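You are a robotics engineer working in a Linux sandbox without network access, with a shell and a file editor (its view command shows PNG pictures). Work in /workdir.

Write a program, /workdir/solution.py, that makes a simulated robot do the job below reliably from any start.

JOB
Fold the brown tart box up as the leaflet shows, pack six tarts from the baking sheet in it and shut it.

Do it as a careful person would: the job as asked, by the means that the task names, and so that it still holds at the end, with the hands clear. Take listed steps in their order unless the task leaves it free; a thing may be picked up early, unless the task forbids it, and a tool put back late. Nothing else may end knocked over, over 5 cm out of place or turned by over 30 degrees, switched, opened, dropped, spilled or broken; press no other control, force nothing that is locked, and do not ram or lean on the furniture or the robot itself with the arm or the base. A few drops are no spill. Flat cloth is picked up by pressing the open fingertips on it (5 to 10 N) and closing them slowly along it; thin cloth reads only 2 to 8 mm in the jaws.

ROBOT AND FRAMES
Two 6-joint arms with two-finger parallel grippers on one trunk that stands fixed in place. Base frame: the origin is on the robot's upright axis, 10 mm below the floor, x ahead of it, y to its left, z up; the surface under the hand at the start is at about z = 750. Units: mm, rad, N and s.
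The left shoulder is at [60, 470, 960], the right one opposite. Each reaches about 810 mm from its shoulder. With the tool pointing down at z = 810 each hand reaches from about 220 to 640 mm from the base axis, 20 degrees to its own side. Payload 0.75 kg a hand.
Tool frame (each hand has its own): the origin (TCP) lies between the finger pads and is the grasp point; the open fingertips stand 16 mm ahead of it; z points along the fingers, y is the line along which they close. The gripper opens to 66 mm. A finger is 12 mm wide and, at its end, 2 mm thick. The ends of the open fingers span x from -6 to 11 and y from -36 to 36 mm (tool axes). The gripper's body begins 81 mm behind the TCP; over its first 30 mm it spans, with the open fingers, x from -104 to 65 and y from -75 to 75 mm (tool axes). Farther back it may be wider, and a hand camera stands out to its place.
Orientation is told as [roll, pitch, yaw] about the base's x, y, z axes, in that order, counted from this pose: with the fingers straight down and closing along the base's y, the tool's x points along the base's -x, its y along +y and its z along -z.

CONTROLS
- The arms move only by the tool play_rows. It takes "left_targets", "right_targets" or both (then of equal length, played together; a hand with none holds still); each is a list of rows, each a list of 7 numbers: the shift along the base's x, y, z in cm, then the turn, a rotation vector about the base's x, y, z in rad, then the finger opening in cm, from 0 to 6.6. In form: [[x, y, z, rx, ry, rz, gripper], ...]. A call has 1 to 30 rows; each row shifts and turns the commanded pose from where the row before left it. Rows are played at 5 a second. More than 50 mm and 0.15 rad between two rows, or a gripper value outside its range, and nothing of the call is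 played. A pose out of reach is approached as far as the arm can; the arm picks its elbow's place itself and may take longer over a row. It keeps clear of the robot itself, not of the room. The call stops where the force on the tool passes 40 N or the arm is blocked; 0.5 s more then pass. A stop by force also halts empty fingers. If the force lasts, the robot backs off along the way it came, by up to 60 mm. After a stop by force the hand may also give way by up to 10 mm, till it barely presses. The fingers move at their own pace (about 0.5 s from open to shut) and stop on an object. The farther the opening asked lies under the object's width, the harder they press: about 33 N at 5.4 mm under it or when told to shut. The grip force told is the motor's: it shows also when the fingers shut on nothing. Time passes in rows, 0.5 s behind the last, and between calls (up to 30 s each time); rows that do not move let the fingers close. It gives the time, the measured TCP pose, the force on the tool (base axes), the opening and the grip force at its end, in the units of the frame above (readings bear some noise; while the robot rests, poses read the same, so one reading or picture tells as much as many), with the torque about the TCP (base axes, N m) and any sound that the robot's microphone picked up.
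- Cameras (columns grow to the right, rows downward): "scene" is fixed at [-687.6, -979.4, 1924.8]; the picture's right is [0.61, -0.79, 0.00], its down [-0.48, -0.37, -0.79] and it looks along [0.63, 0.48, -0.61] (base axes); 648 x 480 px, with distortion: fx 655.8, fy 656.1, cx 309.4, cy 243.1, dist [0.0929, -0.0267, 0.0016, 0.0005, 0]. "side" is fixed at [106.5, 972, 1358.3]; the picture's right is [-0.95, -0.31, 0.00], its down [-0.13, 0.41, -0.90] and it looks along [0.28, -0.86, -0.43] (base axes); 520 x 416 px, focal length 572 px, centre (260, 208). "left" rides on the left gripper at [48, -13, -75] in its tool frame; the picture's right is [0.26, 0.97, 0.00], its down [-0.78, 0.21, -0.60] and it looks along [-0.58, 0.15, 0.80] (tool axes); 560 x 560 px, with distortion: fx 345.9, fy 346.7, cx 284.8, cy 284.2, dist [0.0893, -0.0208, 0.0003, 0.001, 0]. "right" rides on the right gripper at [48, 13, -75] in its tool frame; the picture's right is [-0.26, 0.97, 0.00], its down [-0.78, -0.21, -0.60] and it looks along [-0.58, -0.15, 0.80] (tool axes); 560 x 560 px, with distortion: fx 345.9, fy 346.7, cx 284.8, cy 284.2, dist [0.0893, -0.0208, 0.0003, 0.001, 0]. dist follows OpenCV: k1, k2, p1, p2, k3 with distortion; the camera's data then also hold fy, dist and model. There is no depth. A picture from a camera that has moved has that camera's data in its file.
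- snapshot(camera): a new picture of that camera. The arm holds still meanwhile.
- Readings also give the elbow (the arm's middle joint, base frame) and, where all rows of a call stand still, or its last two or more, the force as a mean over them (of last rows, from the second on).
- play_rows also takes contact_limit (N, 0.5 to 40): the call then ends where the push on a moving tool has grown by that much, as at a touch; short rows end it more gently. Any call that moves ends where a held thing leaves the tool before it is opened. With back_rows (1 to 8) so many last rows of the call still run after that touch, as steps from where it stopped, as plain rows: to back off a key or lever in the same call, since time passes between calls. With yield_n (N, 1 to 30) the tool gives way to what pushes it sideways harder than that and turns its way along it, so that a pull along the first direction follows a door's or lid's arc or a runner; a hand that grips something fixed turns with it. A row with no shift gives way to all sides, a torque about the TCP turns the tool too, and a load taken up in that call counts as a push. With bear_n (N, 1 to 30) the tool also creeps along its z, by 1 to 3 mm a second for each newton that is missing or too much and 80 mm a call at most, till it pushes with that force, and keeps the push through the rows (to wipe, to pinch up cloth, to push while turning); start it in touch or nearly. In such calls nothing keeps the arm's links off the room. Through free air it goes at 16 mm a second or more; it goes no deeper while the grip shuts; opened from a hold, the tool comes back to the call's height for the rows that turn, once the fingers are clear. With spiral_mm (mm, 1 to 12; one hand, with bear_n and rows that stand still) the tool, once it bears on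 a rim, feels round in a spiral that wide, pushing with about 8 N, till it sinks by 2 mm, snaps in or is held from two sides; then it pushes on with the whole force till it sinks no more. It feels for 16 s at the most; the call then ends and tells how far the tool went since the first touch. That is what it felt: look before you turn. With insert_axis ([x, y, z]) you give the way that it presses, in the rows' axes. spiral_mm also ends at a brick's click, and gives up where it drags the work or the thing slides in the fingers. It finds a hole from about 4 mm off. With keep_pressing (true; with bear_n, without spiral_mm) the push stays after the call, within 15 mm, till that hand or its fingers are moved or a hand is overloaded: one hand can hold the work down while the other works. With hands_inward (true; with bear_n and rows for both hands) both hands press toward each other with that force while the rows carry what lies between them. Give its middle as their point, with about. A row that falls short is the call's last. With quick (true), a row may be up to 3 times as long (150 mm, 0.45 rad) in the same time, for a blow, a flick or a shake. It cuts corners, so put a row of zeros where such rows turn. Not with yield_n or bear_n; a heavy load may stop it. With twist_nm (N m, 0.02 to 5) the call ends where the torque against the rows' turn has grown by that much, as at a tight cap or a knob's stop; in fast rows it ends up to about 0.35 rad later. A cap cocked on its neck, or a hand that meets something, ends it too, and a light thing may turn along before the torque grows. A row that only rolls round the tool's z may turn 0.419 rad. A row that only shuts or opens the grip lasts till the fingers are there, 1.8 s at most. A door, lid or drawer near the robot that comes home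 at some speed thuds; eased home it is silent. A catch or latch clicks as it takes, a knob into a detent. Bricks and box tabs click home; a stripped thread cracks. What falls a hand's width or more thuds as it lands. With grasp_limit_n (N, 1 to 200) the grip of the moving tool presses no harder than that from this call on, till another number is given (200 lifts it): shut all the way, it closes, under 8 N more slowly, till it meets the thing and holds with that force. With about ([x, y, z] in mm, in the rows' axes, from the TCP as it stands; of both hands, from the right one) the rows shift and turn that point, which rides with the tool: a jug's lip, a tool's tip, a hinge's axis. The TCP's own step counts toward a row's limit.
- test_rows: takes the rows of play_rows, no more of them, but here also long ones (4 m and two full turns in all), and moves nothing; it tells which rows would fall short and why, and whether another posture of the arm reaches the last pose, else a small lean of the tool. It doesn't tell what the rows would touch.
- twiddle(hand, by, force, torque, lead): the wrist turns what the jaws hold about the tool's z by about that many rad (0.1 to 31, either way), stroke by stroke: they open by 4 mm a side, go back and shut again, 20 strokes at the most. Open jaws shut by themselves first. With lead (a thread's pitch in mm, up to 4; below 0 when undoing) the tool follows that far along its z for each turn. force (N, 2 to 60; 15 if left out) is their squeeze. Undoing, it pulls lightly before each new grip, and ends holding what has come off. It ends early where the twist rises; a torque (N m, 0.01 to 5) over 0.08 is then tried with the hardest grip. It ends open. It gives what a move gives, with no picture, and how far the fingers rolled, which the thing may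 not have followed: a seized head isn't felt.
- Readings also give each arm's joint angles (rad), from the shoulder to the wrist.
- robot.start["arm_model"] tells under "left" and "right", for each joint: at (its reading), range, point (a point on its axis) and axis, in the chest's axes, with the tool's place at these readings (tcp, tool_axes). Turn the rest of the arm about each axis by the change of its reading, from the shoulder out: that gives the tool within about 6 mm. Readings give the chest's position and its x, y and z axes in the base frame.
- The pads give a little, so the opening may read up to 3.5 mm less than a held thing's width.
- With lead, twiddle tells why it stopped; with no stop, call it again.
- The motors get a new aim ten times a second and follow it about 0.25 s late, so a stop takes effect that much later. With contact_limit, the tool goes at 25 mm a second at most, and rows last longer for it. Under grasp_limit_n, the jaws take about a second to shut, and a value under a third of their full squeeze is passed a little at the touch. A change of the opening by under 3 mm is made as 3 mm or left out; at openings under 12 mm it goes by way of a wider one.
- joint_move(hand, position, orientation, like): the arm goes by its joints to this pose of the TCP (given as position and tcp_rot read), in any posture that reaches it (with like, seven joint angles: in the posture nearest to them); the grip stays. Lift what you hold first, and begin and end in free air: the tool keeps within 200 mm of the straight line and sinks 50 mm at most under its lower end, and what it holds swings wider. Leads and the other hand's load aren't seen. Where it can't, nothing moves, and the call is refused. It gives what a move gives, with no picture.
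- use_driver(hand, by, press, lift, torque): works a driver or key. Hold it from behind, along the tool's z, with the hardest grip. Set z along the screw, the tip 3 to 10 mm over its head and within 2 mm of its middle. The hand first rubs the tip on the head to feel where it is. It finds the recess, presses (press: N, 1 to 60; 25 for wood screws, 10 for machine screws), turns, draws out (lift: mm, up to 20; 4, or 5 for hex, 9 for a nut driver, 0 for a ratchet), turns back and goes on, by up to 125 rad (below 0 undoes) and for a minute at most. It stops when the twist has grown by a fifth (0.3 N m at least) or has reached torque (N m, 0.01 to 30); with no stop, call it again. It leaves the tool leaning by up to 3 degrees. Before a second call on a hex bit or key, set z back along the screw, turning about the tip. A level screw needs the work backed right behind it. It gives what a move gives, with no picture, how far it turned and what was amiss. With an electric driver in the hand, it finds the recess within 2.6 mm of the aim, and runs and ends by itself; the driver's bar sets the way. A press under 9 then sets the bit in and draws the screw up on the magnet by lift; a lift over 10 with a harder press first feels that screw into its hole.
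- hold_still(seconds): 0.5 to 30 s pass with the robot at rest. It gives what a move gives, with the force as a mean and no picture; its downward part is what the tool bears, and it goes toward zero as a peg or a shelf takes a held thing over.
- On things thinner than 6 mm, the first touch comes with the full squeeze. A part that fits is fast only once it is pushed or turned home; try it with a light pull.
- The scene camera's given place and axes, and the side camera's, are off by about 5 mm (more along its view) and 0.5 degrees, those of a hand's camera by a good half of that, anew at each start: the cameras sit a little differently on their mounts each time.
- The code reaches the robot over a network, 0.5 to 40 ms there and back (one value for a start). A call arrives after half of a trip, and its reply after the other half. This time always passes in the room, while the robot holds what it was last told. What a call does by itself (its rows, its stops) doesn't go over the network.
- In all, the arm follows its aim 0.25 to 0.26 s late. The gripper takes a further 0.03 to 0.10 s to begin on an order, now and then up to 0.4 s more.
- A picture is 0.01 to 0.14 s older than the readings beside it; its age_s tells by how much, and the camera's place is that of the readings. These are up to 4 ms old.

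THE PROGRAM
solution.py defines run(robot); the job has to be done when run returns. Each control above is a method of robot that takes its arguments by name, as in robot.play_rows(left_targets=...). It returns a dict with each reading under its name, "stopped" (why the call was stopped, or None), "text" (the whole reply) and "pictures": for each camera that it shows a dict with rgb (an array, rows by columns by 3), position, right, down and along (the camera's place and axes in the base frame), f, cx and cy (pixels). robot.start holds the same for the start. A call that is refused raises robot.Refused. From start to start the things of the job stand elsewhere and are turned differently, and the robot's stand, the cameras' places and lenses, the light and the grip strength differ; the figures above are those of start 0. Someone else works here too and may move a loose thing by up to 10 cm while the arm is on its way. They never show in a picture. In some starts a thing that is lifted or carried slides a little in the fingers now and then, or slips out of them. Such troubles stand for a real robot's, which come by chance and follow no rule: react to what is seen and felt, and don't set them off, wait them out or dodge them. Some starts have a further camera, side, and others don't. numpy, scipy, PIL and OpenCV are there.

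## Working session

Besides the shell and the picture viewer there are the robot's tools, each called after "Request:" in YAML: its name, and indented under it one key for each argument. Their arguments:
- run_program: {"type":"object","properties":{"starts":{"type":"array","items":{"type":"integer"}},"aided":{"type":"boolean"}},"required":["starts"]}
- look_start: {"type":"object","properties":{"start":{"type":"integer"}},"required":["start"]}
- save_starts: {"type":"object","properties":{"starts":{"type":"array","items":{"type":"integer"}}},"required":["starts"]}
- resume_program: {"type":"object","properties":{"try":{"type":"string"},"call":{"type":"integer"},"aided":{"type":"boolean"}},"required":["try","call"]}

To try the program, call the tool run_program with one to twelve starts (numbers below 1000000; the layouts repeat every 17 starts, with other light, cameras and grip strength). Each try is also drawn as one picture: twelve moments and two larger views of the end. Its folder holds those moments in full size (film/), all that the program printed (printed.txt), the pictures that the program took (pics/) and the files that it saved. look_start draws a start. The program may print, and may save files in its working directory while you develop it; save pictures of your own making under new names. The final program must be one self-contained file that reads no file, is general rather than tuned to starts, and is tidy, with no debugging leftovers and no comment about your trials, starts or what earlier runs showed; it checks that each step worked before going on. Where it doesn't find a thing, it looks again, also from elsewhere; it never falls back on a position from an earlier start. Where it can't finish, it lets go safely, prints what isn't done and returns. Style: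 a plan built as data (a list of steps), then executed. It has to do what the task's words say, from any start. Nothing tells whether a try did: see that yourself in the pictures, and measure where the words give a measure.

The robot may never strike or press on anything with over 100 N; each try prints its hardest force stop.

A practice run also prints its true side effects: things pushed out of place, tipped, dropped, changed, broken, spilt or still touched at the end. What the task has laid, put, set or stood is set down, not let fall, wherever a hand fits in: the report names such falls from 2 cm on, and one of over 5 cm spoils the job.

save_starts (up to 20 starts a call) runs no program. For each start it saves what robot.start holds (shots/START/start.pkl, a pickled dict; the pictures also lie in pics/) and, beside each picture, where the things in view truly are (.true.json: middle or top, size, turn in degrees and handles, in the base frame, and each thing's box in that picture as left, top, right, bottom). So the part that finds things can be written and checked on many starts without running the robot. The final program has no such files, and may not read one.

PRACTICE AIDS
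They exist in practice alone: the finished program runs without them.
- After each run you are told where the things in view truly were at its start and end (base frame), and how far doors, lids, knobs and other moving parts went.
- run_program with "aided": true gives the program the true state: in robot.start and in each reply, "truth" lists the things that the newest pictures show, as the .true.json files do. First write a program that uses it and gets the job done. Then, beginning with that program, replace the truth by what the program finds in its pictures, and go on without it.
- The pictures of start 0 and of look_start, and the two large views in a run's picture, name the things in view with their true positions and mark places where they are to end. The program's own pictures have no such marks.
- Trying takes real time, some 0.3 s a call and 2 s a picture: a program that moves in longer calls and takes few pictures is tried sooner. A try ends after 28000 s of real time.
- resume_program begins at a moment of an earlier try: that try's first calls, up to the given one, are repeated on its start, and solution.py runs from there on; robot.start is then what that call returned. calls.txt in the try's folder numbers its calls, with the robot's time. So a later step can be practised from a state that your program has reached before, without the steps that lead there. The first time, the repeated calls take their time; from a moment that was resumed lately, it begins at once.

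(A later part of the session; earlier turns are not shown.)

```bash
cd /workdir; cat src/f_folds.py src/i_plan.py
```

```text
# ---------------------------------------------------------------- how the hands fold card

TOE_IN, START_TILT, FLAT, SLIDING = 5.5, -3.0, 7.0, 60.0
OPEN, PRESS, FIRM_PRESS, SETTING_TIME = 65.5, 20.0, 24.0, 3.0
LEANING_OVER = ((-3.2, 0.55), (-2.9, 0.7), (-2.5, 0.9), (-1.6, 1), (0, 1))
FRONT, WALL, WALL_TOP, INNER_WALL, LID = 81.6, 51.1, 6.7, 47.4, 153.0
CORRECTING, TOUCHING = (-1, -1, 0), (0, 0, 1)


@dataclass
class Move:
    """What one hand does next."""
    hand: str
    poses: list                 # in the box's frame
    speed: float = 0            # mm a row; at 0 the hand finds its own way
    squeeze: float = 200
    dwell: float = 0            # seconds to wait afterwards
    gap: float = None           # only the jaws move, to this opening
    glance: dict = None         # check the box's place afterwards, with the folds as they are by then
    heed: tuple = (0, 0, 0)     # how the later poses follow what the hand is off its last one
    when: callable = None       # a condition on what the hand has felt


@dataclass
class Felt:
    """What a hand has felt in its moves so far, in the box's frame."""
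    offset: np.ndarray
    miss: np.ndarray = None
    fingertips: tuple = ()
    gap: float = 0
    clicks: int = 0


def provided(condition, *moves):
    """Moves that are done only if the condition is met when the first of them is due."""
    return [replace(move, when=condition) for move in moves]


def as_long_as(condition, groups):
    """Groups of moves; the condition is checked anew before each."""
    return [move for group in groups for move in provided(lambda felt: condition(felt), *group)]


def on_table(felt):
    """Whether the lower fingertip still stands on the table, with the other one over the card."""
    lower, upper = np.sort(np.array(felt.fingertips)[..., 2]).T
    return upper[-1] - lower[-1] > (3.2 if lower[-1] > lower.min() + 0.4 else 1.6)


def jaws(hand, gap, squeeze=200, dwell=0):
    return Move(hand, [], 40, squeeze, dwell, gap)


def by_finger(tip, R, gap, other, press=0.0):
    """The pose with one fingertip bearing at `tip`, and the other one off it in the direction `other`."""
    half = np.sign(R[:, 1] @ other) * gap / 2
    return Pose(tip + half * R[:, 1], R, gap, -press * Z, -half)


def rising(outward, angle):
    return cos(angle) * heading(outward) + sin(angle) * Z


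def chain(x, outward, *links):
    """The end of a chain of (fold, length) links that begins at the floor's front or back crease."""
    folds, lengths = zip(*links)
    return vec(x, FRONT * sin(outward), CARD / 2) + lengths @ np.array([rising(outward, a) for a in np.cumsum(folds)])


@dataclass
class Stroke:
    """One finger bears on the card inside a crease; the other takes the face's edge up and over as the hand leans in."""
    crease: tuple
    outward: float
    length: float
    start: float                # the face's fold now
    stance: float               # how far inside the crease the finger bears, if the jaws open so wide
    overhang: float = 0         # room for what stands up beyond the face's edge
    steepest: float = 45        # the hand's greatest tilt
    farthest: float = 180       # the greatest fold that the pushing finger may feel
    press: float = PRESS

    def __post_init__(self):
        self.crease, self.out, self.inside = vec(*self.crease, 0), heading(self.outward), 0
        out, self.height = np.maximum(self.edge(self.start, 0), (-self.length, 0))
        self.under = min(0.148 * self.height + 3.5, 0.5 * self.height)
        self.outside = max(out + 5 - self.under, 9)
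        self.inside = min(self.stance, OPEN - self.outside)

    def axes(self, tilt):
        return tool((self.outward + 90) % 180, tilt, self.outward)

    def foot(self, tilt):
        """The face's inner edge from the bearing fingertip: outward, and up."""
        return self.inside, -CARD / 2 - 2 * sin(max(tilt, 0))

    def edge(self, angle, tilt):
        """The face's outer edge from the bearing fingertip: across the jaws, and up along the fingers."""
        out, high = self.foot(tilt)
        out += self.length * cos(angle) + CARD / 2 * sin(angle)
        high += self.length * sin(angle) - CARD / 2 * cos(angle)
        return out * cos(tilt) + high * sin(tilt), high * cos(tilt) - out * sin(tilt)

    def gap(self, angle, tilt):
        if angle < 90 + tilt - TOE_IN:
            across, along = self.edge(angle, tilt)
            return across - along * sin(TOE_IN)
        out, high = self.foot(tilt)
        return (CARD / 2 + out * sin(angle) - high * cos(angle)) / sin(angle - tilt)

    def pose(self, tilt, gap, press=0.0, slack=0.0, leaning=1.0):
        tip = self.crease - self.inside * self.out + (CARD - 0.3 + 2 * sin(max(tilt, 0))) * Z
        pose = by_finger(tip, self.axes(tilt), gap, self.out)
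        return replace(pose, gap=gap - slack, force=-press * (Z + 0.15 * (leaning > 0) * self.out), lever=leaning * pose.lever)

    def following(self, pairs, press):
        return [self.pose(tilt, self.gap(angle, tilt), press) for angle, tilt in pairs]

    def lifting(self, goal):
        """Pairs of fold angle and tilt at which the edge stays put on the pad."""
        held, pairs = self.edge(self.start, START_TILT)[1], [(self.start, START_TILT)]
        while pairs[-1][0] < min(goal, pairs[-1][1] + SLIDING):
            angle = min(pairs[-1][0] + 6, goal)
            tilt = min(np.arange(START_TILT, 60, 0.25), key=lambda t: abs(self.edge(angle, t)[1] - held))
            if tilt > self.steepest:
                break
            pairs.append((angle, tilt))
        return pairs

    def closing(self, first, leaning, goal):
        """The pairs that follow once the edge can slide on the pad; at last the fingertip pushes the face."""
        pairs, radius = [], self.length - 19
        if first - leaning < SLIDING or first >= goal:
            return pairs
        for angle in np.linspace(first, goal, int((goal - first) / 6) + 2)[1:]:
            upright = max(angle, 90)
            tilt = np.degrees(np.arctan2(radius * sin(upright) - CARD / 2 * (1 + cos(upright)) + 2,
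                                         self.inside + radius * cos(upright)))
            tilt = leaning + min(1, (angle - first) / min(30, goal - first)) * (min(tilt, self.steepest) - leaning)
            across, along = self.edge(angle, tilt)
            if across + along * sin(TOE_IN) < 2:
                break
            pairs.append((angle, tilt))
        return pairs

    def descent(self):
        gap = self.inside + self.outside
        down = self.pose(START_TILT, gap, leaning=0)
        wide = down.moved((self.under + self.overhang - (66 - gap) / 2 * (self.start > 45)) * self.out,
                          gap=66 if self.start > 45 else gap)
        return [Move("right", [wide.up(max(75, self.height + 45))], glance={}),
                Move("right", [wide.up(max(7, self.height / 2))], 10),
                Move("right", [down.up(2), down, replace(down, force=-6 * Z)], 3, heed=TOUCHING)]

    def pinched(self, angle, tilt, slack, leaning=1.0):
        """A pose of a lift; the jaws may close by `slack`, though not till a finger slides onto the crease."""
        room = (self.inside - 2.4) * cos(tilt) if self.inside > 4 and self.start >= FLAT else slack
        press = np.interp(tilt, (14, 28, 45), (FIRM_PRESS if self.start < 12 else self.press, self.press - 2, self.press - 4))
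        slack *= np.clip((SLIDING - angle + tilt) / 25, 0, 1)
        return self.pose(tilt, self.gap(angle, tilt), press, min(room, slack), leaning)

    def pinching(self, pairs):
        """A face that lies low is pinched edgewise, lightly, so that it comes up with the leaning hand."""
        slack, squeeze = (9, 9) if self.start < 12 else (6, 7)
        self.inside, self.crease = self.inside - 2, self.crease - self.out
        gap = self.gap(self.start, START_TILT)
        bearing = [self.pose(START_TILT, gap, press, leaning=share) for press, share in ((6, 0), (6, 0), (self.press, 0.3))]
        leaning = [self.pinched(self.start, tilt, slack, share) for tilt, share in LEANING_OVER]
        return [Move("right", bearing, 4, 9), Move("right", leaning + [self.pinched(*pair, slack) for pair in pairs[1:]], 15, squeeze)]

    def picking(self, goal):
        """For a flat face the hand stands on its outer finger beside the edge, and leans over to the inner one
        till the outer only just leaves the table. Then the jaws close, and the hand lifts bit by bit while the edge holds."""
        span = self.length + (0 if self.overhang else 3.5)
        opening = min(min(self.stance, 6) + span, OPEN)
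        self.inside, self.crease, lean = opening - span, self.crease - min(self.overhang, 2) * self.out, OPEN / opening
        down = by_finger(self.crease + span * self.out, self.axes(-5.5 * lean), opening, -self.out, 7)
        wide, pairs, shut = down.moved(1.5 * self.overhang * self.out), self.lifting(goal), opening - 17
        leaning = [self.pose((0.5 * k - 4) * lean, opening, FIRM_PRESS, leaning=min(1, 0.45 + 0.15 * k)) for k in range(11)]
        lift = [replace(self.pinched(angle, np.interp(angle, *zip(*pairs)), 9), gap=shut)
                for angle in np.r_[7:12:2, 12:22:0.5, 22:34, 34:pairs[-1][0]:3]]
        return [Move("right", [wide.up(75)], glance={}), Move("right", [wide.up(18)], 10),
                Move("right", [wide.up(9), down.up(8)], 3, heed=CORRECTING),
                Move("right", [down.up(4), down.up(0), down], 3, heed=TOUCHING),
                *[Move("right", [self.pose(-4.5 * lean, opening, press, leaning=0.3)], 4) for press in (17, FIRM_PRESS - 2)],
                *as_long_as(on_table, [[Move("right", [pose], 15, 11)] for pose in leaning]), jaws("right", shut, 18, 0.5),
                *as_long_as(lambda felt: felt.gap > shut + 3, [[Move("right", [pose], 15, 18)] for pose in lift]),
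                *self.release(pairs)]

    def pushing(self, pairs):
        return [Move("right", [self.pose(START_TILT, self.inside + self.outside, self.press)], 4), *self.stages(pairs)]

    def gives(self, felt):
        """Whether the face may be pushed on: the hand is not forced up, and the fold has not gone too far."""
        tip = max(felt.fingertips[-1], key=lambda tip: tip[2]) - self.crease
        return felt.miss[2] < 4 and np.degrees(np.arctan2(tip[2] - CARD / 2, tip @ self.out)) < self.farthest

    def stages(self, pairs):
        """Push the face over in short moves; near the end, only for as long as it gives."""
        early = self.following([pair for pair in pairs if pair[0] <= 147], self.press)
        late = self.following(pairs[len(early):], self.press)
        return ([Move("right", early[first:first + 2], 6) for first in range(0, len(early), 2)]
                + as_long_as(self.gives, [[Move("right", [pose], 6)] for pose in late]))

    def release(self, pairs):
        """Hold the fold till it has set, then let it spring back without dragging on it."""
        last, tilt = pairs[-1]
        back = Move("right", [self.pose(tilt, min(66, self.gap(last, tilt) + wider), 7) for wider in (3, 12)], 4, 8)
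        if last > 145:
            back = Move("right", self.following([pair for pair in pairs[::-1] if 110 < pair[0] < 142][::2], 8), 4)
        tilt = max(tilt, 30)
        return [Move("right", [], 1, dwell=SETTING_TIME), back,
                Move("right", [self.pose(tilt / 2, 66, 4), self.pose(0.4 * tilt, 66).up(10), self.pose(0, 66).up(75)], 11)]

    def moves(self, goal):
        if self.start < FLAT:
            return self.picking(goal)
        moves, pairs = self.descent(), self.lifting(goal)
        rest = self.closing(*pairs[-1], goal)
        moves += self.pinching(pairs) + self.stages(rest) if self.start < 45 else self.pushing(pairs[1:] + rest)
        return moves + self.release(pairs + rest)


def fold_face(angles, name, goal, inside, farthest=180):
    """A face that falls just short after a full stroke is folded a little farther."""
    panel, start = PANELS[name], max(angles[name], 0)
    return Stroke(panel.crease, panel.outward, panel.length, start, inside, farthest=farthest + max(start - 76, 0)).moves(goal)


def bend_inner_wall(angles):
    """Till the inner wall's crease has given, the bearing finger keeps the narrow wall top flat."""
    return fold_face(angles, "inner wall", 149, 1.5 if angles["inner wall"] < FLAT else 48)


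def front_stroke(angles, x=0, **manner):
    length = WALL + CARD / 2 + WALL_TOP * cos(angles["wall top"])
    return Stroke((x, FRONT), 90, length, max(angles["front wall"], 0), 26, **manner)


def raise_front(angles):
    overhang = INNER_WALL * cos(angles["front wall"] + angles["wall top"] + angles["inner wall"])
    return front_stroke(angles, overhang=max(overhang, 0) + 7 * (angles["front wall"] < FLAT)).moves(90)


def fold_ear(angles, name):
    """One finger bears on the floor like the leg of a compass; the other sweeps the ear round."""
    hinge = vec(*PANELS[name].crease, 0)
    side, end = np.sign(hinge[:2])
    pivot = hinge + vec(-20 * side, -(35.5 if side < 0 < end else 39) * end, CARD)

    def pose(sweep, gap, press=PRESS + 1):
        toward = end * (90 + side * sweep)
        return by_finger(pivot, tool(side * end * sweep, 6, toward), gap, heading(toward), press)

    path = np.array([(-65, 66), (-45, 66), (-18, 66), (0, 58), (14, 44), (30, 30), (46, 18), (62, 6)])
    down, free = pose(*path[0], 0), pose(0, 58, 5)
    return [Move("right", [down.up(110)], glance={}), Move("right", [down.up(6)], 10), Move("right", [down, pose(*path[0])], 3),
            *[Move("right", [pose(*step) for step in np.linspace(a, b, 4)[1:]], 9) for a, b in zip(path, path[1:])],
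            Move("right", [], 1, dwell=SETTING_TIME),
            Move("right", [pose(46, 20), pose(30, 33), pose(14, 47), free, free.up(6), free.up(90)], 14)]


def side_grip(name):
    return Pose(vec(*PANELS[name].crease, CARD / 2) + 22 * rising(PANELS[name].outward, 91), tool(90, 1, PANELS[name].outward), 45)


def straighten(angles, name, shift=None):
    """Hold a side upright by its faces, and with `shift` carry the box along the table by it."""
    here = side_grip(name)
    there = shift.place(here) if shift else here
    return [Move("right", [here.up(60)], glance={}), Move("right", [here.up(35), here], 8), jaws("right", 0, 20),
            Move("right", [replace(there, gap=0)], 10, 20, dwell=1), jaws("right", 45), Move("right", [there, there.up(60)], 15)]


def drag(x, y, shift):
    """Slide the flat blank with the open fingertips."""
    here = Pose(vec(x, y, CARD), tool(20), 66, -12 * Z)
    there = here.moved(shift.origin + 10 * unit(shift.origin))
    return [Move("right", [here.up(70)], glance={}), Move("right", [here.up(3)], 12), Move("right", [here.up(0), here], 4),
            Move("right", [there], 8), Move("right", [there.up(0), there.up(70)], 12)]


def capping(x, y, z, gap, tilt=45, press=0):
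    return by_finger(vec(x, y, z), tool(0, tilt, -90), gap, Y, press)


def straddling(folds, depth, tilt=0, gap=None):
    """One fingertip on the inner wall, `depth` mm from its crease; the other finger outside the front wall."""
    tip = chain(62, 90, *zip((*folds, -90), (WALL, WALL_TOP, depth, CARD / 2)))
    width = FRONT + CARD / 2 - tip[1]
    gap = gap or width + max(0, sin(tilt - TOE_IN)) * (50 - tip[2] - sin(tilt) * width / 2)
    return by_finger(tip, tool(0, tilt, 90) @ turn(Y, 10), gap, Y)


def on_wall_top(x, y, z, press):
    """The shut fingers bear on the card with their sides, which do not catch on it."""
    return Pose(vec(x, y, z), tool(-70, 54, -70), 0, -press * Z)


def tabs_out(felt):
    """Whether the inner wall is down between the jaws, though its tabs have not both clicked."""
    return felt.clicks < 2 and felt.gap < 20


def roll_over(angles):
    """The right hand stands the front wall up, the left keeps it there, the right curls the inner wall into its slots.
    If the tabs do not click, the left hand presses the wall's top down while the right nips it again."""
    lower_side = min(SIDES, key=angles.get)
    if angles["front wall"] < 26:
        return raise_front(angles)
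    if angles[lower_side] < 76:
        return straighten(angles, lower_side)
    hold, press, above = on_wall_top(-71, 52, 55, 14), on_wall_top(-54, 64, 58, 24), straddling((84, 85, 28), 36, gap=58)
    curling = [straddling(*step) for step in (((88, 90, 45), 35, 4), ((90, 92, 55), 37, 10), ((90, 95, 63), 42, 12),
                                              ((90, 88, 76), 42, 12), ((90, 80, 91), 42, 11), ((90, 70, 110), 42, 9))]
    nip, ease = jaws("right", 0, dwell=1.5), Move("right", [replace(curling[-1], gap=17)] * 3, 6)
    leave = Move("left", [hold.up(22), hold.up(47).moved(65 * Y), hold.up(92).moved(vec(-50, 165, 0))], 10)
    if angles["front wall"] > 80:
        rolling = [Move("right", [curling[-1].up(90, gap=40)], glance={}), Move("right", [curling[-1].up(0, gap=40)], 6)]
    else:
        standing = front_stroke(angles, 12, steepest=39, press=17).moves(88)[:-3]
        last = [pose for move in standing for pose in move.poses][-1]
        free = by_finger(last.p + last.lever * last.R[:, 1] - 11.5 * Y, last.R, 66, Y).up(5)
        rolling = [*standing, Move("left", [hold.up(62), hold.up(27)], 12), Move("left", [hold.up(3), hold], 4),
                   Move("right", [replace(last, force=-4 * Z), free.up(-3), free], 3),
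                   Move("right", [free.back(70), free.up(64).back(90)], 10),
                   Move("right", [above.up(70)], 25, glance={"front wall": 86, "inner wall": 120 - angles["wall top"]}),
                   Move("right", [above.up(5), straddling((84, 88, 38), 36, gap=41)], 6), leave,
                   *[Move("right", [pose], 4) for pose in curling]]
    return [Move("left", [hold.up(140).moved(vec(-25, 145, 0))]), *rolling, nip, ease,
            *provided(tabs_out, nip, Move("left", [press.up(40), press.up(18)], 12), Move("left", [press.up(3), press], 4, dwell=1), ease),
            *as_long_as(tabs_out, [(nip, Move("left", [replace(press, force=-force * Z)], 4), ease) for force in np.linspace(24, 30, 9)]),
            *provided(tabs_out, Move("left", [press.up(10)], 6), leave),
            Move("right", [*curling[-2::-1], above.up(5)], 6), Move("right", [above.up(15, gap=66), above.up(90, gap=66)], 12)]


def held_by_front(moves):
    hold = on_wall_top(-40, 72, 59, 17)
    return [Move("left", [hold.up(60, gap=66)], glance={}), Move("left", [hold.up(25), hold.up(3), hold], 5), *moves,
            Move("left", [hold.up(5), hold.up(60)], 10)]


def iron_ear(angles, name):
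    """Push a back ear nearly flat against its side, so that it stays clear of the back wall."""
    side = np.sign(PANELS[name].crease[0])

    def behind(fold, room=0):
        normal = vec(side * cos(fold), -sin(fold), 0)
        return Pose(vec(*PANELS[name].crease, 34) + 4.5 * Y + 28 * vec(-side * sin(fold), -cos(fold), 0)
                    + (CARD / 2 + room + np.abs(normal) @ [11, 9, 0]) * normal, tool(0, 16, 90), 0)

    start = behind(min(angles[name], 80), 8)
    return held_by_front([
        Move("right", [start.up(80)]),
        Move("right", [start.up(30), start, *map(behind, range(80, 171, 10))], 8, dwell=SETTING_TIME),
        Move("right", [*map(behind, range(160, 89, -20)), behind(85, 4), behind(85, 4).up(90)], 14)])


def on_lid(x, back, lid, along, depth=-CARD / 2):
    return chain(x, -90, (back, WALL), (lid, along), (90, depth))


def raise_back(angles):
    """Take the far wing by its faces and turn the back wall up with it."""
    def wing(fold, gap=0):
        return Pose(on_lid(PANELS["far wing"].crease[0], fold, 0, 70, 22), tool(90, fold - 40, -90), gap)

    start = max(angles["back wall"], 0)
    first, last = wing(start, 40), wing(30, 36)
    return held_by_front([
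        Move("right", [first.back(60).up(40)], glance={}), Move("right", [first.back(60), first], 10), jaws("right", 0, 12),
        Move("right", [wing(fold) for fold in np.linspace(start, 76, 8)], 8, 12, SETTING_TIME),
        Move("right", [wing(60), wing(45), wing(30)], 8, 12), jaws("right", 36),
        Move("right", [last.back(70), last.back(70).up(50)], 12)])


def shut_lid(angles):
    """The right hand pushes the lid over; the left tucks the flap in and presses the lid home."""
    def pusher(back, lid, along=125):
        steep = max(back + lid, 81)
        return Pose(on_lid(55, back, lid, LID) - (LID - along) * rising(-90, steep)
                    + (2.5 if steep < 150 else 1.5) * rising(-90, steep - 90), tool(0, 30, 90), 0)

    def tucker(ajar, flap, along=28, room=0):
        top = on_lid(-50, 90, 90 - ajar, 126)
        span = chain(-50, -90, (90, WALL), (90 - ajar, LID), (flap, along), (-90, CARD / 2 + room)) - top
        return capping(*top, np.linalg.norm(span), np.degrees(np.arctan2(-span[2], span[1])))

    def presser(ajar, gap, tilt, press=0):
        return capping(*on_lid(-50, 90, 90 - ajar, 126), gap, tilt, press)

    back, lid, flap = angles["back wall"], angles["lid"], min(angles["flap"], 70)
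    if lid < 20:
        way = ((22, 0), (35, 0), (45, 0), (55, 0), (65, 3), (78, 5), (88, 8), (89, 20), (89, 32), (89, 42), (90, 52), (90, 59))
    else:
        way = ((back - 6, lid - 5, 14), (60, 48, 14), (75, 48, 14), (91, 50, 14), (91, 56, 30), (91, 59, 70), (90, 60, 115))
    pushing = [pusher(*step) for step in way]
    stop, backing = Pose(vec(-45, 76, 56), tool(0, 45, -90), 0), Pose(vec(-50, -85, 14), tool(0, 35, 90), 0)
    behind, over, home = pushing[0].moved(-25 * Y), tucker(21, flap, room=6), presser(0, 60, 2)
    return [Move("left", [stop.up(60, gap=66)], glance={}), Move("left", [stop.up(25), stop.up(3), replace(stop, force=-12 * Z)], 6),
            Move("right", [behind.up(130)]), Move("right", [behind, pushing[0]], 10),
            *[Move("right", pushing[k:k + 4], 8) for k in range(1, len(pushing), 4)],
            Move("left", [stop.moved(vec(0, 8, 6)), stop.moved(vec(0, 90, 40), gap=66)], 12),
            Move("right", [pusher(90, 69, 110)], 6), Move("left", [], 1, glance={"back wall": 90, "lid": 69}),
            Move("left", [over.moved(vec(0, 80, 40)), over.up(25), over], 10), Move("left", [tucker(20, flap + 5)], 6),
            Move("right", [pusher(90, 69, 110).up(20)], 6),
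            Move("right", [replace(backing, p=vec(40, -100, 100)), backing.moved(-12 * Y), backing], 10),
            Move("left", [tucker(21, 75), tucker(22, 90), tucker(22, 103), tucker(20, 120)], 4),
            Move("left", [tucker(11, 120, 24)], 4),
            *[Move("left", [tucker(22, more - 12), tucker(22, more), tucker(20, more), tucker(11, more, 24)], 4,
                   when=lambda felt: felt.miss[2] > 6) for more in (132, 144, 156)],
            Move("left", [presser(10, 34, 25), presser(10, 38, 8), presser(8, 50, 2)], 4),
            Move("left", [presser(4, 60, 2), home, presser(-1, 60, 2, 3)], 4, dwell=SETTING_TIME),
            Move("right", [backing.moved(-15 * Y), backing.moved(vec(0, -60, 120), gap=66)], 12),
            Move("left", [home.up(8), home.moved(vec(0, 60, 100))], 8)]


# ---------------------------------------------------------------- the plan

@dataclass
class Step:
    name: str
    action: callable
    details: tuple = ()


def folding(name, outcome, recipe, *details, wanted, enough, tries, counted=None, clicks=0):
    """A step that repeats a recipe till the creases, together, stay folded by so many degrees."""
    return Step(name, Folder.fold,
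                (lambda angles: recipe(angles, *details), outcome, counted or outcome, wanted, enough, tries, clicks))


PLAN = [
    Step("find the flat box", Bench.survey),
    *[folding(f"fold the {side} up", {side: 85}, fold_face, side, 174, 57, 145, wanted=82, enough=78, tries=14) for side in SIDES],
    *[folding(f"fold the {ear} in", {ear: 85}, fold_ear, ear, wanted=74, enough=66, tries=2) for ear in EARS],
    folding("bend the inner wall up", {"inner wall": 80}, bend_inner_wall, wanted=75, enough=71, tries=12),
    folding("fold the front wall up", {"front wall": 45}, raise_front, wanted=32, enough=28, tries=3),
    *[folding(f"set the {side} upright", {side: 88}, straighten, side, wanted=89, enough=70, tries=1) for side in SIDES[::-1]],
    folding("roll the inner wall over the ears", {"front wall": 90, "wall top": 80, "inner wall": 100}, roll_over,
            wanted=82, enough=82, tries=6, counted=("front wall",), clicks=2),
    Step("take the tray as locked", Folder.lock, (LOCKED_TRAY,)),
    *[folding(f"fold the {wing} up", {wing: 96}, fold_face, wing, 168, 48, wanted=88, enough=82, tries=10) for wing in WINGS],
    folding("fold the flap up", {"flap": 55}, fold_face, "flap", 100, 26, wanted=48, enough=42, tries=7),
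    *[folding(f"press the {ear} in", {ear: 95}, iron_ear, ear, wanted=88, enough=82, tries=2) for ear in EARS[2:]],
    folding("fold the back wall up", {"back wall": 32}, raise_back, wanted=18, enough=14, tries=2),
    Step("pack six tarts", Packer.pack),
    folding("shut the lid", {"back wall": 90, "lid": 90, "flap": 88}, shut_lid, wanted=174, enough=174, tries=3,
            counted=("back wall", "lid")),
]


def run(robot):
    worker = Packer(robot)
    troubles = (Failed, Stopped, Unreachable, robot.Refused)
    for number, step in enumerate(PLAN):
        try:
            step.action(worker, *step.details)
        except troubles as why:
            print(f"Could not {step.name}: {why}. Not done:", "; ".join(each.name for each in PLAN[number:]))
            break
    else:
        print("The box is folded up, holds six tarts and is shut.")
    with contextlib.suppress(*troubles):
        worker.back_off()
```

```bash
cd /workdir; cat src/g_work.py
```

```text
# ---------------------------------------------------------------- working on the box

ROOMY, TIGHT = 25.0, -4.0
MANNERS = ((0, 1), (0, 1), (0, 1.4), (2.5, 1.2), (-2.5, 1.2))


class Folder(Bench):
    """Keeps track of the box, puts it where the hands can work on it, and does the moves."""

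    doubted, empty, locked = False, True, ()

    def vantage_points(self, arm, creases):
        """The two poses from which the camera tells most about the box's place and about these creases."""
        columns = [0, 1, 5] + [6 + CREASES.index(name) for name in creases]
        corners = self.box.corners()
        target = np.mean([corners[name].mean(0) for name in ("floor", *creases)], 0)
        options = []
        for x, y, yaw in itertools.product((-130, 0, 130), (-150, 0, 150), (-45, 0, 45, 90, 135)):
            pose = aimed(vec(target[0] + x, target[1] + y, self.room.level + 230), target, yaw)
            if self.comfortable(arm, pose):
                edges = self.foreseen(arm, pose)
                slope = edges.slope[:, columns] * edges.trust[:, None]
                options.append((slope.T @ slope + 0.2 * np.eye(len(columns)), pose))
        pairs = sorted(itertools.combinations(options, 2), key=lambda pair: np.linalg.inv(pair[0][0] + pair[1][0]).diagonal()
                       @ np.r_[10, 10, 50, np.ones(len(creases))])
        return [pose for _, pose in pairs[0]] if pairs else self.overviews(arm)

    def look(self, outcome):
        """Measure where the box is and how it is folded; search the table for it if it is not where it was."""
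        self.park(self.left)
        for needed in (0.76, 0.68, 0.58, 0.48):
            views = list(self.views_from(self.right, self.vantage_points(self.right, outcome)))
            box = measure_box(self.box, views, outcome, self.locked)
            good, total = agreement(box, views)
            self.report(box, views, outcome)  # DEV
            if good > max(needed * total, 40):
                self.box = box
                return
            views += self.views_from(self.right, self.overviews(self.right)[:3])
            places = [measure_box(place, views, outcome, self.locked)
                      for view in views for place in likely_places(self.box, view, count=2)
                      if np.linalg.norm(place.origin - self.box.origin) < 250 and abs(place.yaw - self.box.yaw) < 110]
            found = max(places, key=lambda place: merit(place, views), default=self.box)
            self.box = replace(found, angles=self.box.angles) if merit(found, views) > 0 else self.box
        raise Failed("the box is not to be seen")

    def glance(self, arm, folds):
        """Whether the hand's camera still shows the box near where it is thought to be; take up the shift."""
        view, expected = self.picture(arm), self.box.folded(folds)
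        box = fit_box(expected, [view], dict.fromkeys(expected.bent(self.locked), 3), 12, 2)
        for shift, swing in ((0, 0), (10, 0), (-10, 0), (8, 6), (-8, -6)):
            start = Box(expected.origin + shift * heading(expected.yaw + 90), expected.yaw + swing, expected.angles)
            other = fit_box(start, [view], dict.fromkeys(expected.bent(self.locked), 5), 30, 10)
            box = other if merit(other, [view]) > max(merit(box, [view]), 5) + 15 else box
        good, total = agreement(box, [view], tolerance=2.5)
        dbg('  glance', self.box.local(box.origin)[:2], round(box.yaw - self.box.yaw, 1), f'{good:.0f}/{total:.0f}', self.off(box))  # DEV
        if good > max(0.5 * total, 30):
            self.box = replace(box, angles=self.box.angles)
        return good > 0.3 * total - 3

    def footing(self, box, outline):
        """How far the box may shift before it meets another thing or hangs over the table's edge."""
        R = turn(Z, box.yaw)
        points, bearing = box.origin + outline @ R.T, box.origin + BEARING_POINTS @ R.T
        return min(self.room.clearance(points) - 5, self.room.at(self.room.from_edge, bearing).min(),
                   box.origin[0] - ROBOT_FRONT - 70)

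    def margin(self, moves, box, hopeless=-1000):
        """By how many mm the moves stay within the arms' easy reach and clear of the room, with the box there."""
        least, postures = ROOMY, {}
        for move in moves:
            arm = self.arms[move.hand]
            for pose in map(box.place, move.poses[:-1][::3] + move.poses[-1:]):
                before = postures[arm] if move.speed else USUAL_POSTURE
                try:
                    postures[arm] = q = arm.solve(pose, before)
                except Unreachable:
                    return -1000
                least = min(least, arm.ease(q), self.clearance(arm, q, pose.gap))
                if move.speed and (q[4] * before[4] < 0 or np.abs(q - before).max() > 2.5):
                    return -1000
                if pose.force[2] < -10:
                    least = min(least, self.room.at(self.room.from_edge, pose.fingertips()).min() - 3,
                                (np.hypot(*(pose.p - arm.shoulder)[:2]) - 265) / 2)
                if least <= hopeless:
                    return least
        return least

    def ways_to(self, place):
        """The ways in which the box can be brought to the place: by a side that stands, or by sliding it."""
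        angles, shift = self.box.angles, Box(self.box.local(place.origin), place.yaw - self.box.yaw)
        return ([straighten(angles, name, shift) for name in SIDES if angles[name] > 65]
                + [drag(*spot, shift) for spot in ((0, -60), (60, 0), (-60, 0)) if not shift.yaw and self.empty])

    def better_place(self, moves, outline, present):
        """The moves that bring the box to the best place for these moves, if that is better than where it is."""
        best, best_place, best_way = present + 3, self.box, None
        passable = min(self.footing(self.box, outline), 0) - 1
        xs, ys, yaws = range(240, 501, 20), range(-420, 61, 30), range(-30, 31, 10)
        for _ in range(2):
            yaws = [self.box.yaw, *yaws] if max(self.box.angles[name] for name in SIDES) > 65 else [self.box.yaw]
            places = [Box(vec(x, y, self.room.level), yaw) for x, y, yaw in itertools.product(xs, ys, yaws)]
            for cost, place in sorted(((self.bother(place), place) for place in places), key=lambda pair: pair[0]):
                score = self.footing(place, outline) - cost
                if score > best and (score := min(score, self.margin(moves, place, best + cost) - cost)) > best:
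                    between = [Box(self.box.origin + t * (place.origin - self.box.origin),
                                   self.box.yaw + t * (place.yaw - self.box.yaw)) for t in np.arange(0.1, 1, 0.2)]
                    room, way = max(((self.margin(way, self.box), way) for way in self.ways_to(place)), key=lambda pair: pair[0])
                    if room > TIGHT and min(self.footing(box, outline) for box in between) > passable:
                        best, best_place, best_way = score, place, way
            xs, ys, yaws = vec(*best_place.origin[:2], best_place.yaw)[:, None] + np.outer((8, 12, 4), (-1, 0, 1))
        dbg('  place', round(present), '->', round(best), best_place.origin[:2], round(best_place.yaw), bool(best_way)); self.aimed_at = best_place  # DEV
        return best_place, best_way

    def bother(self, place):
        return 0.1 * abs(place.yaw) + 0.01 * np.linalg.norm(place.origin - self.box.origin)

    def prepare(self, recipe, creases=()):
        """Bring the box where the recipe's moves can be done, and give these moves."""
        for left in (3, 2, 1, 0):
            moves, outline = recipe(self.box.angles), Box(np.zeros(3), 0, self.box.angles).cloud()
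            room = self.margin(moves, self.box)
            present = min(room, self.footing(self.box, outline))
            if present >= (8 if left == 3 else 2) or not left:
                break
            place, way = self.better_place(moves, outline, present - self.bother(self.box))
            if not way:
                break
            self.perform(way)
            self.box = replace(place, angles=self.box.angles)
            self.look({name: self.box.angles[name] for name in creases})
        if room < TIGHT:
            raise Failed("there is no room for the hands")
        return moves

    def do(self, move, felt):
        arm, poses = self.arms[move.hand], [self.box.place(pose.moved(felt.offset)) for pose in move.poses]
        if move.gap is not None:
            poses = [replace(arm.goal, gap=move.gap)] * 2
        if not move.speed:
            self.travel(arm, *poses)
        elif poses:
            self.glide(arm, *poses, speed=move.speed, grasp_limit_n=move.squeeze)
        felt.miss, felt.gap = self.box.local(arm.tips().p) - self.box.local(arm.goal.p), arm.gap
        felt.offset = felt.offset + move.heed * felt.miss
        felt.fingertips += (self.box.local(arm.tips().fingertips()) - felt.offset * Z,)
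        self.show(arm, move, felt)  # DEV
        if move.speed and np.linalg.norm(felt.miss) > 22 or felt.offset[2] > 8:
            raise Stopped("the hand is held up")
        if move.dwell:
            self.wait(move.dwell)
        if move.glance is not None and not self.glance(arm, move.glance) and not self.doubted:
            self.doubted = True
            raise Stopped("the box has moved")

    def perform(self, moves, aside=0.0):
        """Do the moves; back off if the box is not where it was seen, or if a hand is stopped or held up."""
        self.clicks, called_for, felt = 0, {None: True}, {hand: Felt(aside * (X + Y)) for hand in HANDS}
        try:
            self.park(self.other(self.arms[moves[0].hand]))
            for move in moves:
                self.number = [m is move for m in moves].index(True)  # DEV
                if move.when not in called_for:
                    called_for[move.when] = move.when(replace(felt[move.hand], clicks=self.clicks))
                if called_for[move.when]:
                    self.do(move, felt[move.hand])
            self.doubted = False
        except (Stopped, Unreachable) as why:
            dbg('  !! back off:', repr(why))  # DEV
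            self.back_off()

    def lock(self, folds):
        """Take these folds as fixed from now on."""
        self.box, self.locked = self.box.folded(folds), tuple(folds)

    def fold(self, recipe, outcome, counted, wanted, enough, tries, clicks):
        """Repeat the recipe till the counted creases together are folded as far as is wanted and have clicked,
        or at last are folded far enough. While they stay flat, each try is aimed and gripped a little differently."""
        def folded():
            return sum(self.box.angles[name] for name in counted)

        heard = 0
        for attempt in range(tries + 3):
            if folded() >= wanted and heard >= clicks or attempt >= tries and folded() >= enough:
                return
            aside, firmer = MANNERS[attempt % len(MANNERS) if folded() < FLAT else 0]
            self.perform([replace(move, squeeze=min(firmer * move.squeeze, 200)) for move in self.prepare(recipe, outcome)], aside)
            heard = self.clicks + heard * (folded() >= wanted)
            self.look(outcome)
        if folded() < enough:
            raise Failed("the fold does not hold")
```

```bash
cd /workdir; cat src/a_arm.py src/b_box.py
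```

```text
import contextlib
import copy
import itertools
import re
from dataclasses import dataclass, field, replace

import cv2
import numpy as np
from scipy.optimize import least_squares
from scipy.spatial.distance import cdist
from scipy.spatial.transform import Rotation

X, Y, Z = np.eye(3)
DOWN = np.diag([-1.0, 1.0, -1.0])
HANDS = ("left", "right")


class Failed(Exception):
    """A step could not be done."""


class Stopped(Exception):
    """The robot ended a move early."""


class Unreachable(Exception):
    """No posture of the arm gives the pose."""


def vec(*values):
    return np.array(values, float)


def cos(degrees):
    return np.cos(np.radians(degrees))


def sin(degrees):
    return np.sin(np.radians(degrees))


def heading(degrees):
    return vec(cos(degrees), sin(degrees), 0)


def spin(rotation_vector):
    return cv2.Rodrigues(np.asarray(rotation_vector, float))[0]


def turn(axis, degrees):
    return spin(np.radians(degrees) * axis)


def rotation_vector(matrix):
    return Rotation.from_matrix(matrix).as_rotvec()


def unit(vectors):
    return vectors / np.linalg.norm(vectors, axis=-1, keepdims=True)


def camera_axes(picture):
    return Rotation.from_matrix(np.c_[picture["right"], picture["down"], picture["along"]]).as_matrix()


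def tool(yaw, tilt=0.0, toward=0.0):
    """Tool axes: the hand camera looks toward `yaw`; the fingers lean by `tilt` to point toward `toward`."""
    return turn(heading(toward - 90), tilt) @ turn(Z, yaw) @ DOWN


@dataclass
class Pose:
    """The point between the fingertips, the tool axes, the opening, and a force to bear with at `lever` along y."""
    p: np.ndarray
    R: np.ndarray
    gap: float
    force: np.ndarray = field(default_factory=lambda: np.zeros(3))
    lever: float = 0.0

    def moved(self, way, **changes):
        return replace(self, p=self.p + way, **changes)

    def up(self, height, **changes):
        return self.moved(height * Z, force=np.zeros(3), **changes)

    def back(self, distance):
        return self.moved(-distance * self.R[:, 2])

    def fingertips(self):
        return self.p + np.outer((-0.5, 0.5), self.gap * self.R[:, 1])


# ---------------------------------------------------------------- the arms

UPPER_ARM, FOREARM, WRIST_TO_TCP, TCP_TO_TIPS = vec(59.55, 0, 300), 300.0, 199.8, 16.0
JOINT_RANGE = np.array([[-3.05, 3.05], [-1.81, 1.22], [0.04, 3.1], [-3.05, 3.05], [-1.83, 2.19], [-3.05, 3.05]])
JOINT_STIFFNESS = vec(65, 330, 300, 15, 55, 15)
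JOINT_FRICTION = vec(3.5, 12, 7, 15, 6, 15) / 1000
USUAL_POSTURE = vec(0, 0, 1, 0, 1, 0)
ROBOT_FRONT, ROBOT_DECK = 174.0, 850.0


class Arm:
    """Kinematics of one arm, with its calibration and a model of its sag and friction."""

    def __init__(self, name):
        self.name = name
        self.side = 1.0 if name == "right" else -1.0
        self.shoulder = vec(60, -470 * self.side, 960)
        self.errors = np.zeros(15)
        self.offsets, self.shift = self.errors[:6], self.errors[6:9]
        self.direction, self.travel, self.trim = np.zeros(6), np.zeros(6), 0.0
        self.lag = np.c_[np.zeros(6), vec(0, 0.003, 0.002, 0.04, 0.02, 0), -JOINT_FRICTION, np.zeros(6)]
        spreads = ((0, 0), (0.002, 0.001), (0.004, 0.002), (0.03, 0.01), (0.02, 0.005), (0, 0))
        self.lag_covariance = np.array([np.diag([0.006, sag, 0.004, load]) ** 2 for sag, load in spreads])

    def links(self, q):
        """Points on the six joint axes, the axes, the TCP and the tool axes."""
        waist = spin(self.side * q[0] * Z)
        upper = waist @ spin(q[1] * Y)
        fore = upper @ spin(q[2] * Y)
        rolled = fore @ spin(self.side * q[3] * Z)
        R = rolled @ spin(q[4] * Y) @ spin(self.side * q[5] * Z)
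        elbow = self.shoulder + upper @ UPPER_ARM
        wrist = elbow + FOREARM * fore[:, 2]
        points = np.array([self.shoulder, self.shoulder, elbow, wrist, wrist, wrist])
        axes = np.array([self.side * Z, waist[:, 1], waist[:, 1], self.side * fore[:, 2], rolled[:, 1],
                         self.side * R[:, 2]])
        return points, axes, wrist + WRIST_TO_TCP * R[:, 2], R

    def joints(self, tcp, R, near):
        wrist = tcp - WRIST_TO_TCP * R[:, 2] - self.shoulder
        upper, crank = np.linalg.norm(UPPER_ARM), np.arctan2(UPPER_ARM[0], UPPER_ARM[2])
        cosine = (wrist @ wrist - upper ** 2 - FOREARM ** 2) / (2 * upper * FOREARM)
        if abs(cosine) > 1:
            raise Unreachable
        bend, waist = np.arccos(cosine), np.arctan2(wrist[1], wrist[0])
        shoulder = (np.arctan2(np.hypot(wrist[0], wrist[1]), wrist[2]) - crank
                    - np.arctan2(FOREARM * np.sin(bend), upper + FOREARM * cosine))
        M = (spin(waist * Z) @ spin((shoulder + bend + crank) * Y)).T @ R
        options = []
        for flip in (1, -1):
            q = vec(self.side * waist, shoulder, bend + crank,
                    self.side * np.arctan2(flip * M[1, 2], flip * M[0, 2]), flip * np.arccos(np.clip(M[2, 2], -1, 1)),
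                    self.side * np.arctan2(flip * M[2, 1], -flip * M[2, 0]))
            if (q > JOINT_RANGE[:, 0]).all() and (q < JOINT_RANGE[:, 1]).all():
                options.append(q)
        if not options:
            raise Unreachable
        return min(options, key=lambda q: np.abs(q - near) @ [1, 1, 1, 2, 1, 1])

    def solve(self, pose, near):
        """The joint readings at which the fingertips truly stand at the pose."""
        return self.joints(pose.p - TCP_TO_TIPS * pose.R[:, 2] - self.shift, pose.R, near) - self.offsets

    def ease(self, q):
        """Roughly how many mm the hand may still move before it is out of reach or the wrist has to flip."""
        q = q + self.offsets
        stretch = np.linalg.norm(self.links(q)[0][3] - self.shoulder)
        return min(2 * (598 - stretch), stretch - 215, 200 * (abs(q[4]) - 0.2),
                   200 * (q - JOINT_RANGE[:, 0]).min() - 10, 200 * (JOINT_RANGE[:, 1] - q).min() - 10)

    def tips(self, q=None):
        _, _, tcp, R = self.links((self.q if q is None else q) + self.offsets)
        return Pose(tcp + self.shift + TCP_TO_TIPS * R[:, 2], R, self.gap)

    def camera(self, q, errors=None):
        """The hand camera's true place and axes, given the errors of the joints, the shoulder and the mount."""
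        errors = self.errors if errors is None else errors
        _, _, tcp, R = self.links(q + errors[:6])
        return tcp + errors[6:9] + R @ (self.mount[0] + errors[9:12]), R @ spin(errors[12:]) @ self.mount[1]

    def find_mount(self, picture):
        _, _, tcp, R = self.links(self.q)
        self.mount = (picture["position"] - tcp) @ R, R.T @ camera_axes(picture)

    def read(self, reply):
        q = np.array(reply[self.name + "_joint angles"])[[0, 1, 3, 4, 5, 6]]
        points, axes, tcp, _ = self.links(q)
        jacobian = np.cross(axes, tcp - points)[:3].T
        finer = np.linalg.lstsq(jacobian, reply[self.name + "_position"] - tcp, rcond=0.05)[0]
        self.q = q + np.r_[np.clip(finer, -0.001, 0.001), 0, 0, 0]
        self.gap = reply[self.name + "_finger_gap"]
        self.grip = reply[self.name + "_gripper_force"]
        self.force = np.array(reply[self.name + "_ft_force"])

    def lag_terms(self, q, direction):
        points, axes, _, R = self.links(q)
        shoulder, elbow, wrist = points[1:4]
        centres = np.array([0.3 * shoulder + 0.7 * elbow, 0.65 * elbow + 0.35 * wrist, 0.17 * elbow + 0.83 * wrist,
                            wrist + R @ vec(0, 0, 47), wrist + R @ vec(10, 0, 105)])
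        carried = np.triu(np.ones((6, 5)), -1) * vec(0.79, 0.32, 0.41, 0.115, 0.59)
        arms = carried @ centres - carried.sum(1)[:, None] * points
        weight = 9.81e-3 * (arms[:, 0] * axes[:, 1] - arms[:, 1] * axes[:, 0])
        return np.c_[np.ones(6), weight, direction, direction * (np.abs(weight) - [0, 6, 3, 0, 0, 0])]

    def command(self, q, pose):
        """The TCP pose to ask for, so that the soft joints come to q and bear with the pose's force."""
        step, self.planned = q - self.planned, q
        self.travel = np.where(step * self.direction >= 0, self.travel, 0) + np.abs(step)
        self.direction = np.clip(self.direction + step / 0.002, -1, 1)
        direction = self.direction.copy()
        if pose.force[2] < -3:
            direction[1] = 0.6 + 0.4 * direction[1]
        points, axes, tcp, R = self.links(q)
        torque = np.cross(axes, tcp + R @ vec(0, pose.lever, TCP_TO_TIPS) - points) @ pose.force * (1 + self.trim) / 1000
        self.asked = q - (self.lag_terms(q, direction) * self.lag).sum(1) + torque / JOINT_STIFFNESS
        return self.links(self.asked)[2:]

    def lose_track(self):
        """Reckon the commanded pose from the readings, as at the start or after a stop."""
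        self.planned, self.goal, self.anchored, self.direction = self.q, self.tips(), False, np.zeros(6)
        self.aim = self.command(self.q, self.goal)

    def regulate(self):
        """Trim a firm press by what the motors tell, so that it is neither too slight nor near the force stop."""
        press = -self.goal.force[2]
        change = min(max(press - self.force[2], 0), max(29, press + 6) - np.linalg.norm(self.force))
        self.trim = np.clip(self.trim + change / press, -0.5, 0.4) if press > 15 else 0.0

    def learn(self):
        """Refine sag and friction from where a move through free air has come to rest."""
        for j, terms in enumerate(self.lag_terms(self.q, self.direction)):
            miss = self.q[j] - self.asked[j] - self.lag[j] @ terms
            if self.travel[j] > 0.03 and abs(miss) < 0.08:
                spread = self.lag_covariance[j] @ terms
                gain = spread / (terms @ spread + 0.002 ** 2)
                self.lag[j] += gain * miss
                self.lag_covariance[j] -= np.outer(gain, spread)

    def line(self, start, goal, q, speed):
        """Joint postures and poses, one for each row, along the straight way from start to goal."""
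        swing = rotation_vector(goal.R @ start.R.T)
        rows = int(max(np.linalg.norm(goal.p - start.p), 100 * np.linalg.norm(swing), abs(goal.gap - start.gap) / 2,
                       np.linalg.norm(goal.force - start.force)) / speed) + 1
        path = []
        for t in np.arange(1, rows + 1) / rows:
            pose = Pose(start.p + t * (goal.p - start.p), spin(t * swing) @ start.R, start.gap + t * (goal.gap - start.gap),
                        start.force + t * (goal.force - start.force), start.lever + t * (goal.lever - start.lever))
            before, q = q, self.solve(pose, q)
            parts = int(np.abs(q - before).max() / 0.15) + 1
            path += [(before + (q - before) * (k + 1) / parts, pose) for k in range(parts)]
        return path


class Mover:
    """Plays paths on the robot and keeps track of what each arm was last told."""

    def __init__(self, robot):
        self.robot = robot
        self.arms, self.clicks = {name: Arm(name) for name in HANDS}, 0
        self.take(robot.start)
        for arm in self.arms.values():
            arm.lose_track()

    def take(self, reply):
        """Note the readings and the sounds; give the reason why the call was cut short, if it was."""
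        self.reply = reply
        self.clicks += sum(line.count("click") for line in reply["text"].splitlines() if line.startswith("heard"))
        reason = reply.get("stopped") or ("the arm fell short" if "out of reach" in reply["text"] else "")
        for arm in self.arms.values():
            arm.read(reply)
            if reason:
                arm.lose_track()
        return reason

    def wait(self, seconds):
        if reason := self.take(self.robot.hold_still(seconds=seconds)):
            raise Stopped(reason)

    def anchor(self, arm):
        """Make the commanded pose a known one, a little above where the hand is in free air."""
        tcp, R = arm.links(arm.q)[2:]
        with contextlib.suppress(self.robot.Refused):
            self.take(self.robot.joint_move(hand=arm.name, position=(tcp + 15 * Z).tolist(),
                                            orientation=Rotation.from_matrix(R @ DOWN).as_euler("xyz").tolist(),
                                            like=np.insert(arm.q, 2, 0).tolist()))
            arm.aim, arm.planned, arm.goal, arm.anchored = (tcp + 15 * Z, R), arm.q, arm.tips(), True

    def play(self, arm, path, holding=False, **options):
        """Play the path; unless something is being carried, go on where the robot merely misses a thing in the jaws."""
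        rows, places = [], []
        for place, (q, pose) in enumerate(path):
            aim = arm.command(q, pose)
            shift, swing = aim[0] - arm.aim[0], rotation_vector(aim[1] @ arm.aim[1].T)
            parts = int(max(np.linalg.norm(shift) / 48, np.linalg.norm(swing) / 0.145)) + 1
            rows += [np.r_[shift / 10 / parts, swing / parts, np.clip(pose.gap, 0, 66) / 10].tolist()] * parts
            places += [place] * parts
            arm.aim, arm.goal = aim, pose
        for first in range(0, len(rows), 30):
            if reason := self.take(self.robot.play_rows(**{arm.name + "_targets": rows[first:first + 30]}, **options)):
                if holding or "left the tool" not in reason:
                    raise Stopped(reason)
                row = re.search(r"in row (\d+)", self.reply["text"])
                done = min(first + (int(row.group(1)) if row else 30), len(rows))
                rest = path[places[done - 1]:]
                return self.play(arm, arm.line(arm.goal, rest[0][1], arm.q, 5) + rest[1:], **options)
        arm.regulate()

    def glide(self, arm, *poses, speed=6, **options):
        """Go through the poses in straight lines, by `speed` mm a row."""
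        path, start = [(arm.planned, None)], arm.goal
        for pose in poses:
            path += arm.line(start, pose, path[-1][0], speed)
            start = pose
        self.play(arm, path[1:], **options)

    def swing(self, arm, route, pose):
        """Go through free air along the postures of the route, the last of which gives the pose."""
        postures = route[:1]
        for q in route[1:]:
            way = np.linalg.norm(arm.tips(q).p - arm.tips(postures[-1]).p)
            postures += list(np.linspace(postures[-1], q, int(max(np.abs(q - postures[-1]).max() / 0.13, way / 35)) + 2))[1:]
        postures.insert(-1, 0.3 * postures[-2] + 0.7 * postures[-1])
        self.play(arm, [(q, pose) for q in postures[1:]])
        arm.learn()


# ---------------------------------------------------------------- the box

CARD = 3.0


@dataclass
class Panel:
    """A face of the flat blank: the face it hangs on, a point of that crease, the way out from it, its outline."""
    parent: str
    crease: tuple
    outward: float
    outline: list

    @property
    def length(self):
        return max((np.array(self.outline) - self.crease) @ heading(self.outward)[:2])


def mirrored(points):
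    return [(-x, y) for x, y in reversed(points)]


def blank():
    """The faces in the box's frame: x toward the far side, y toward the front, origin under the floor's middle."""
    def both(half):
        return half + mirrored(half)

    panels = {
        "floor": Panel("", (0, 0), 0, both([(106.4, -81.6), (106.4, 81.6)])),
        "front wall": Panel("floor", (0, 81.6), 90, both([(108, 81.6), (108, 132.7)])),
        "wall top": Panel("front wall", (0, 132.7), 90, both([(104.2, 132.7), (103.8, 139.4)])),
        "inner wall": Panel("wall top", (0, 139.4), 90, both([(103.8, 139.4), (101.1, 186.8)])),
        "back wall": Panel("floor", (0, -81.6), -90, both([(106.5, -132.6), (106.5, -81.6)])),
        "lid": Panel("back wall", (0, -132.6), -90, both([(102.2, -285.6), (102.2, -132.6)])),
        "flap": Panel("lid", (0, -285.6), -90, both([(85.6, -328), (97.3, -285.6)])),
    }
    for name, sign in (("far", 1), ("near", -1)):
        def place(points):
            return points if sign > 0 else mirrored(points)

        ear = [(109.5, 78.2), (155.6, 78.2), (155.6, 116.5), (145.8, 136.1), (109.5, 136.1)]
        wing = [(102.2, -278.8), (145, -262), (145, -186), (136, -168.3), (125.2, -152.3), (112.9, -141.4), (102.2, -138.4)]
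        side = [(106.4, -78.2), (157.6, -78.2), (157.6, 78.2), (106.4, 78.2)]
        panels[name + " side"] = Panel("floor", (106.4 * sign, 20 - 20 * sign), 90 - 90 * sign, place(side))
        panels[name + " front ear"] = Panel(name + " side", (106.4 * sign, 78.2), 90, place(ear))
        panels[name + " back ear"] = Panel(name + " side", (106.4 * sign, -78.2), -90,
                                           place([(x, -y) for x, y in reversed(ear)]))
        panels[name + " wing"] = Panel("lid", (102.2 * sign, -224), 90 - 90 * sign, place(wing))
    return panels


PANELS = blank()
SIDES, WINGS = ("far side", "near side"), ("far wing", "near wing")
EARS = ("far front ear", "near front ear", "far back ear", "near back ear")
LOCKED_TRAY = dict.fromkeys((*SIDES, *EARS[:2], "front wall", "wall top", "inner wall"), 90.0)
BEARING_POINTS = np.array([(x * side, y, 0) for x, y in ((100, 75), (100, -75), (30, -210)) for side in (-1, 1)])


@dataclass
class Box:
    """Where the box is, and how far each crease is folded, in degrees."""
    origin: np.ndarray
    yaw: float
    angles: dict = field(default_factory=lambda: dict.fromkeys(PANELS, 0.0))

    def folded(self, folds):
        return replace(self, angles={**self.angles, **folds})

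    def bent(self, locked):
        """The creases that may stand at any angle; folding a side bends its ears a little."""
        return [name for name, panel in PANELS.items() if name not in locked
                and (self.angles[name] > 5 or name in EARS and self.angles[panel.parent] > 60)]

    def place(self, pose):
        """The pose, given in the box's frame, in the base frame."""
        R = turn(Z, self.yaw)
        return replace(pose, p=self.origin + R @ pose.p, R=R @ pose.R, force=R @ pose.force)

    def local(self, point):
        return (point - self.origin) @ turn(Z, self.yaw)

    def frames(self):
        """For each face, the rotation and shift that take its flat coordinates to the base frame."""
        frames = {"floor": (turn(Z, self.yaw), self.origin)}
        for name, panel in PANELS.items():
            if panel.parent:
                R, t = frames[panel.parent]
                fold, pivot = turn(heading(panel.outward - 90), self.angles[name]), vec(*panel.crease, CARD / 2)
                frames[name] = (R @ fold, t + R @ (pivot - fold @ pivot))
        return frames

    def hinges(self, frames):
        """A point on each crease, and its axis."""
        hinges = [(frames[panel.parent], panel) for panel in PANELS.values() if panel.parent]
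        return (np.array([t + R @ vec(*panel.crease, CARD / 2) for (R, t), panel in hinges]),
                np.array([R @ heading(panel.outward - 90) for (R, _), panel in hinges]))

    def corners(self):
        return {name: t + np.array(PANELS[name].outline) @ R[:, :2].T for name, (R, t) in self.frames().items()}

    def cloud(self):
        """Points spread over the edges and the diagonals of all faces."""
        return np.concatenate([np.linspace(a, b, int(np.linalg.norm(b - a) / 35) + 1, endpoint=False)
                               for corners in self.corners().values() for a, b in itertools.combinations(corners, 2)]
                              + list(self.corners().values()))

    def card_behind(self, eye, points):
        """How far beyond each point the line of sight first meets card."""
        nearest = np.full(len(points), np.inf)
        for name, (R, t) in self.frames().items():
            start, way = (eye - t) @ R, (points - eye) @ R
            corners = np.array(PANELS[name].outline)
            normals = (np.roll(corners, -1, 0) - corners) @ [[0, -1], [1, 0]]
            for level in (0, CARD):
                share = (level - start[2]) / way[:, 2]
                inside = (normals @ (start[:2] + share[:, None] * way[:, :2]).T
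                          <= (normals * corners).sum(1)[:, None]).all(0)
                nearest = np.where(inside & (share > 0), np.minimum(nearest, share), nearest)
        return (nearest - 1) * np.linalg.norm(points - eye, axis=1)
```

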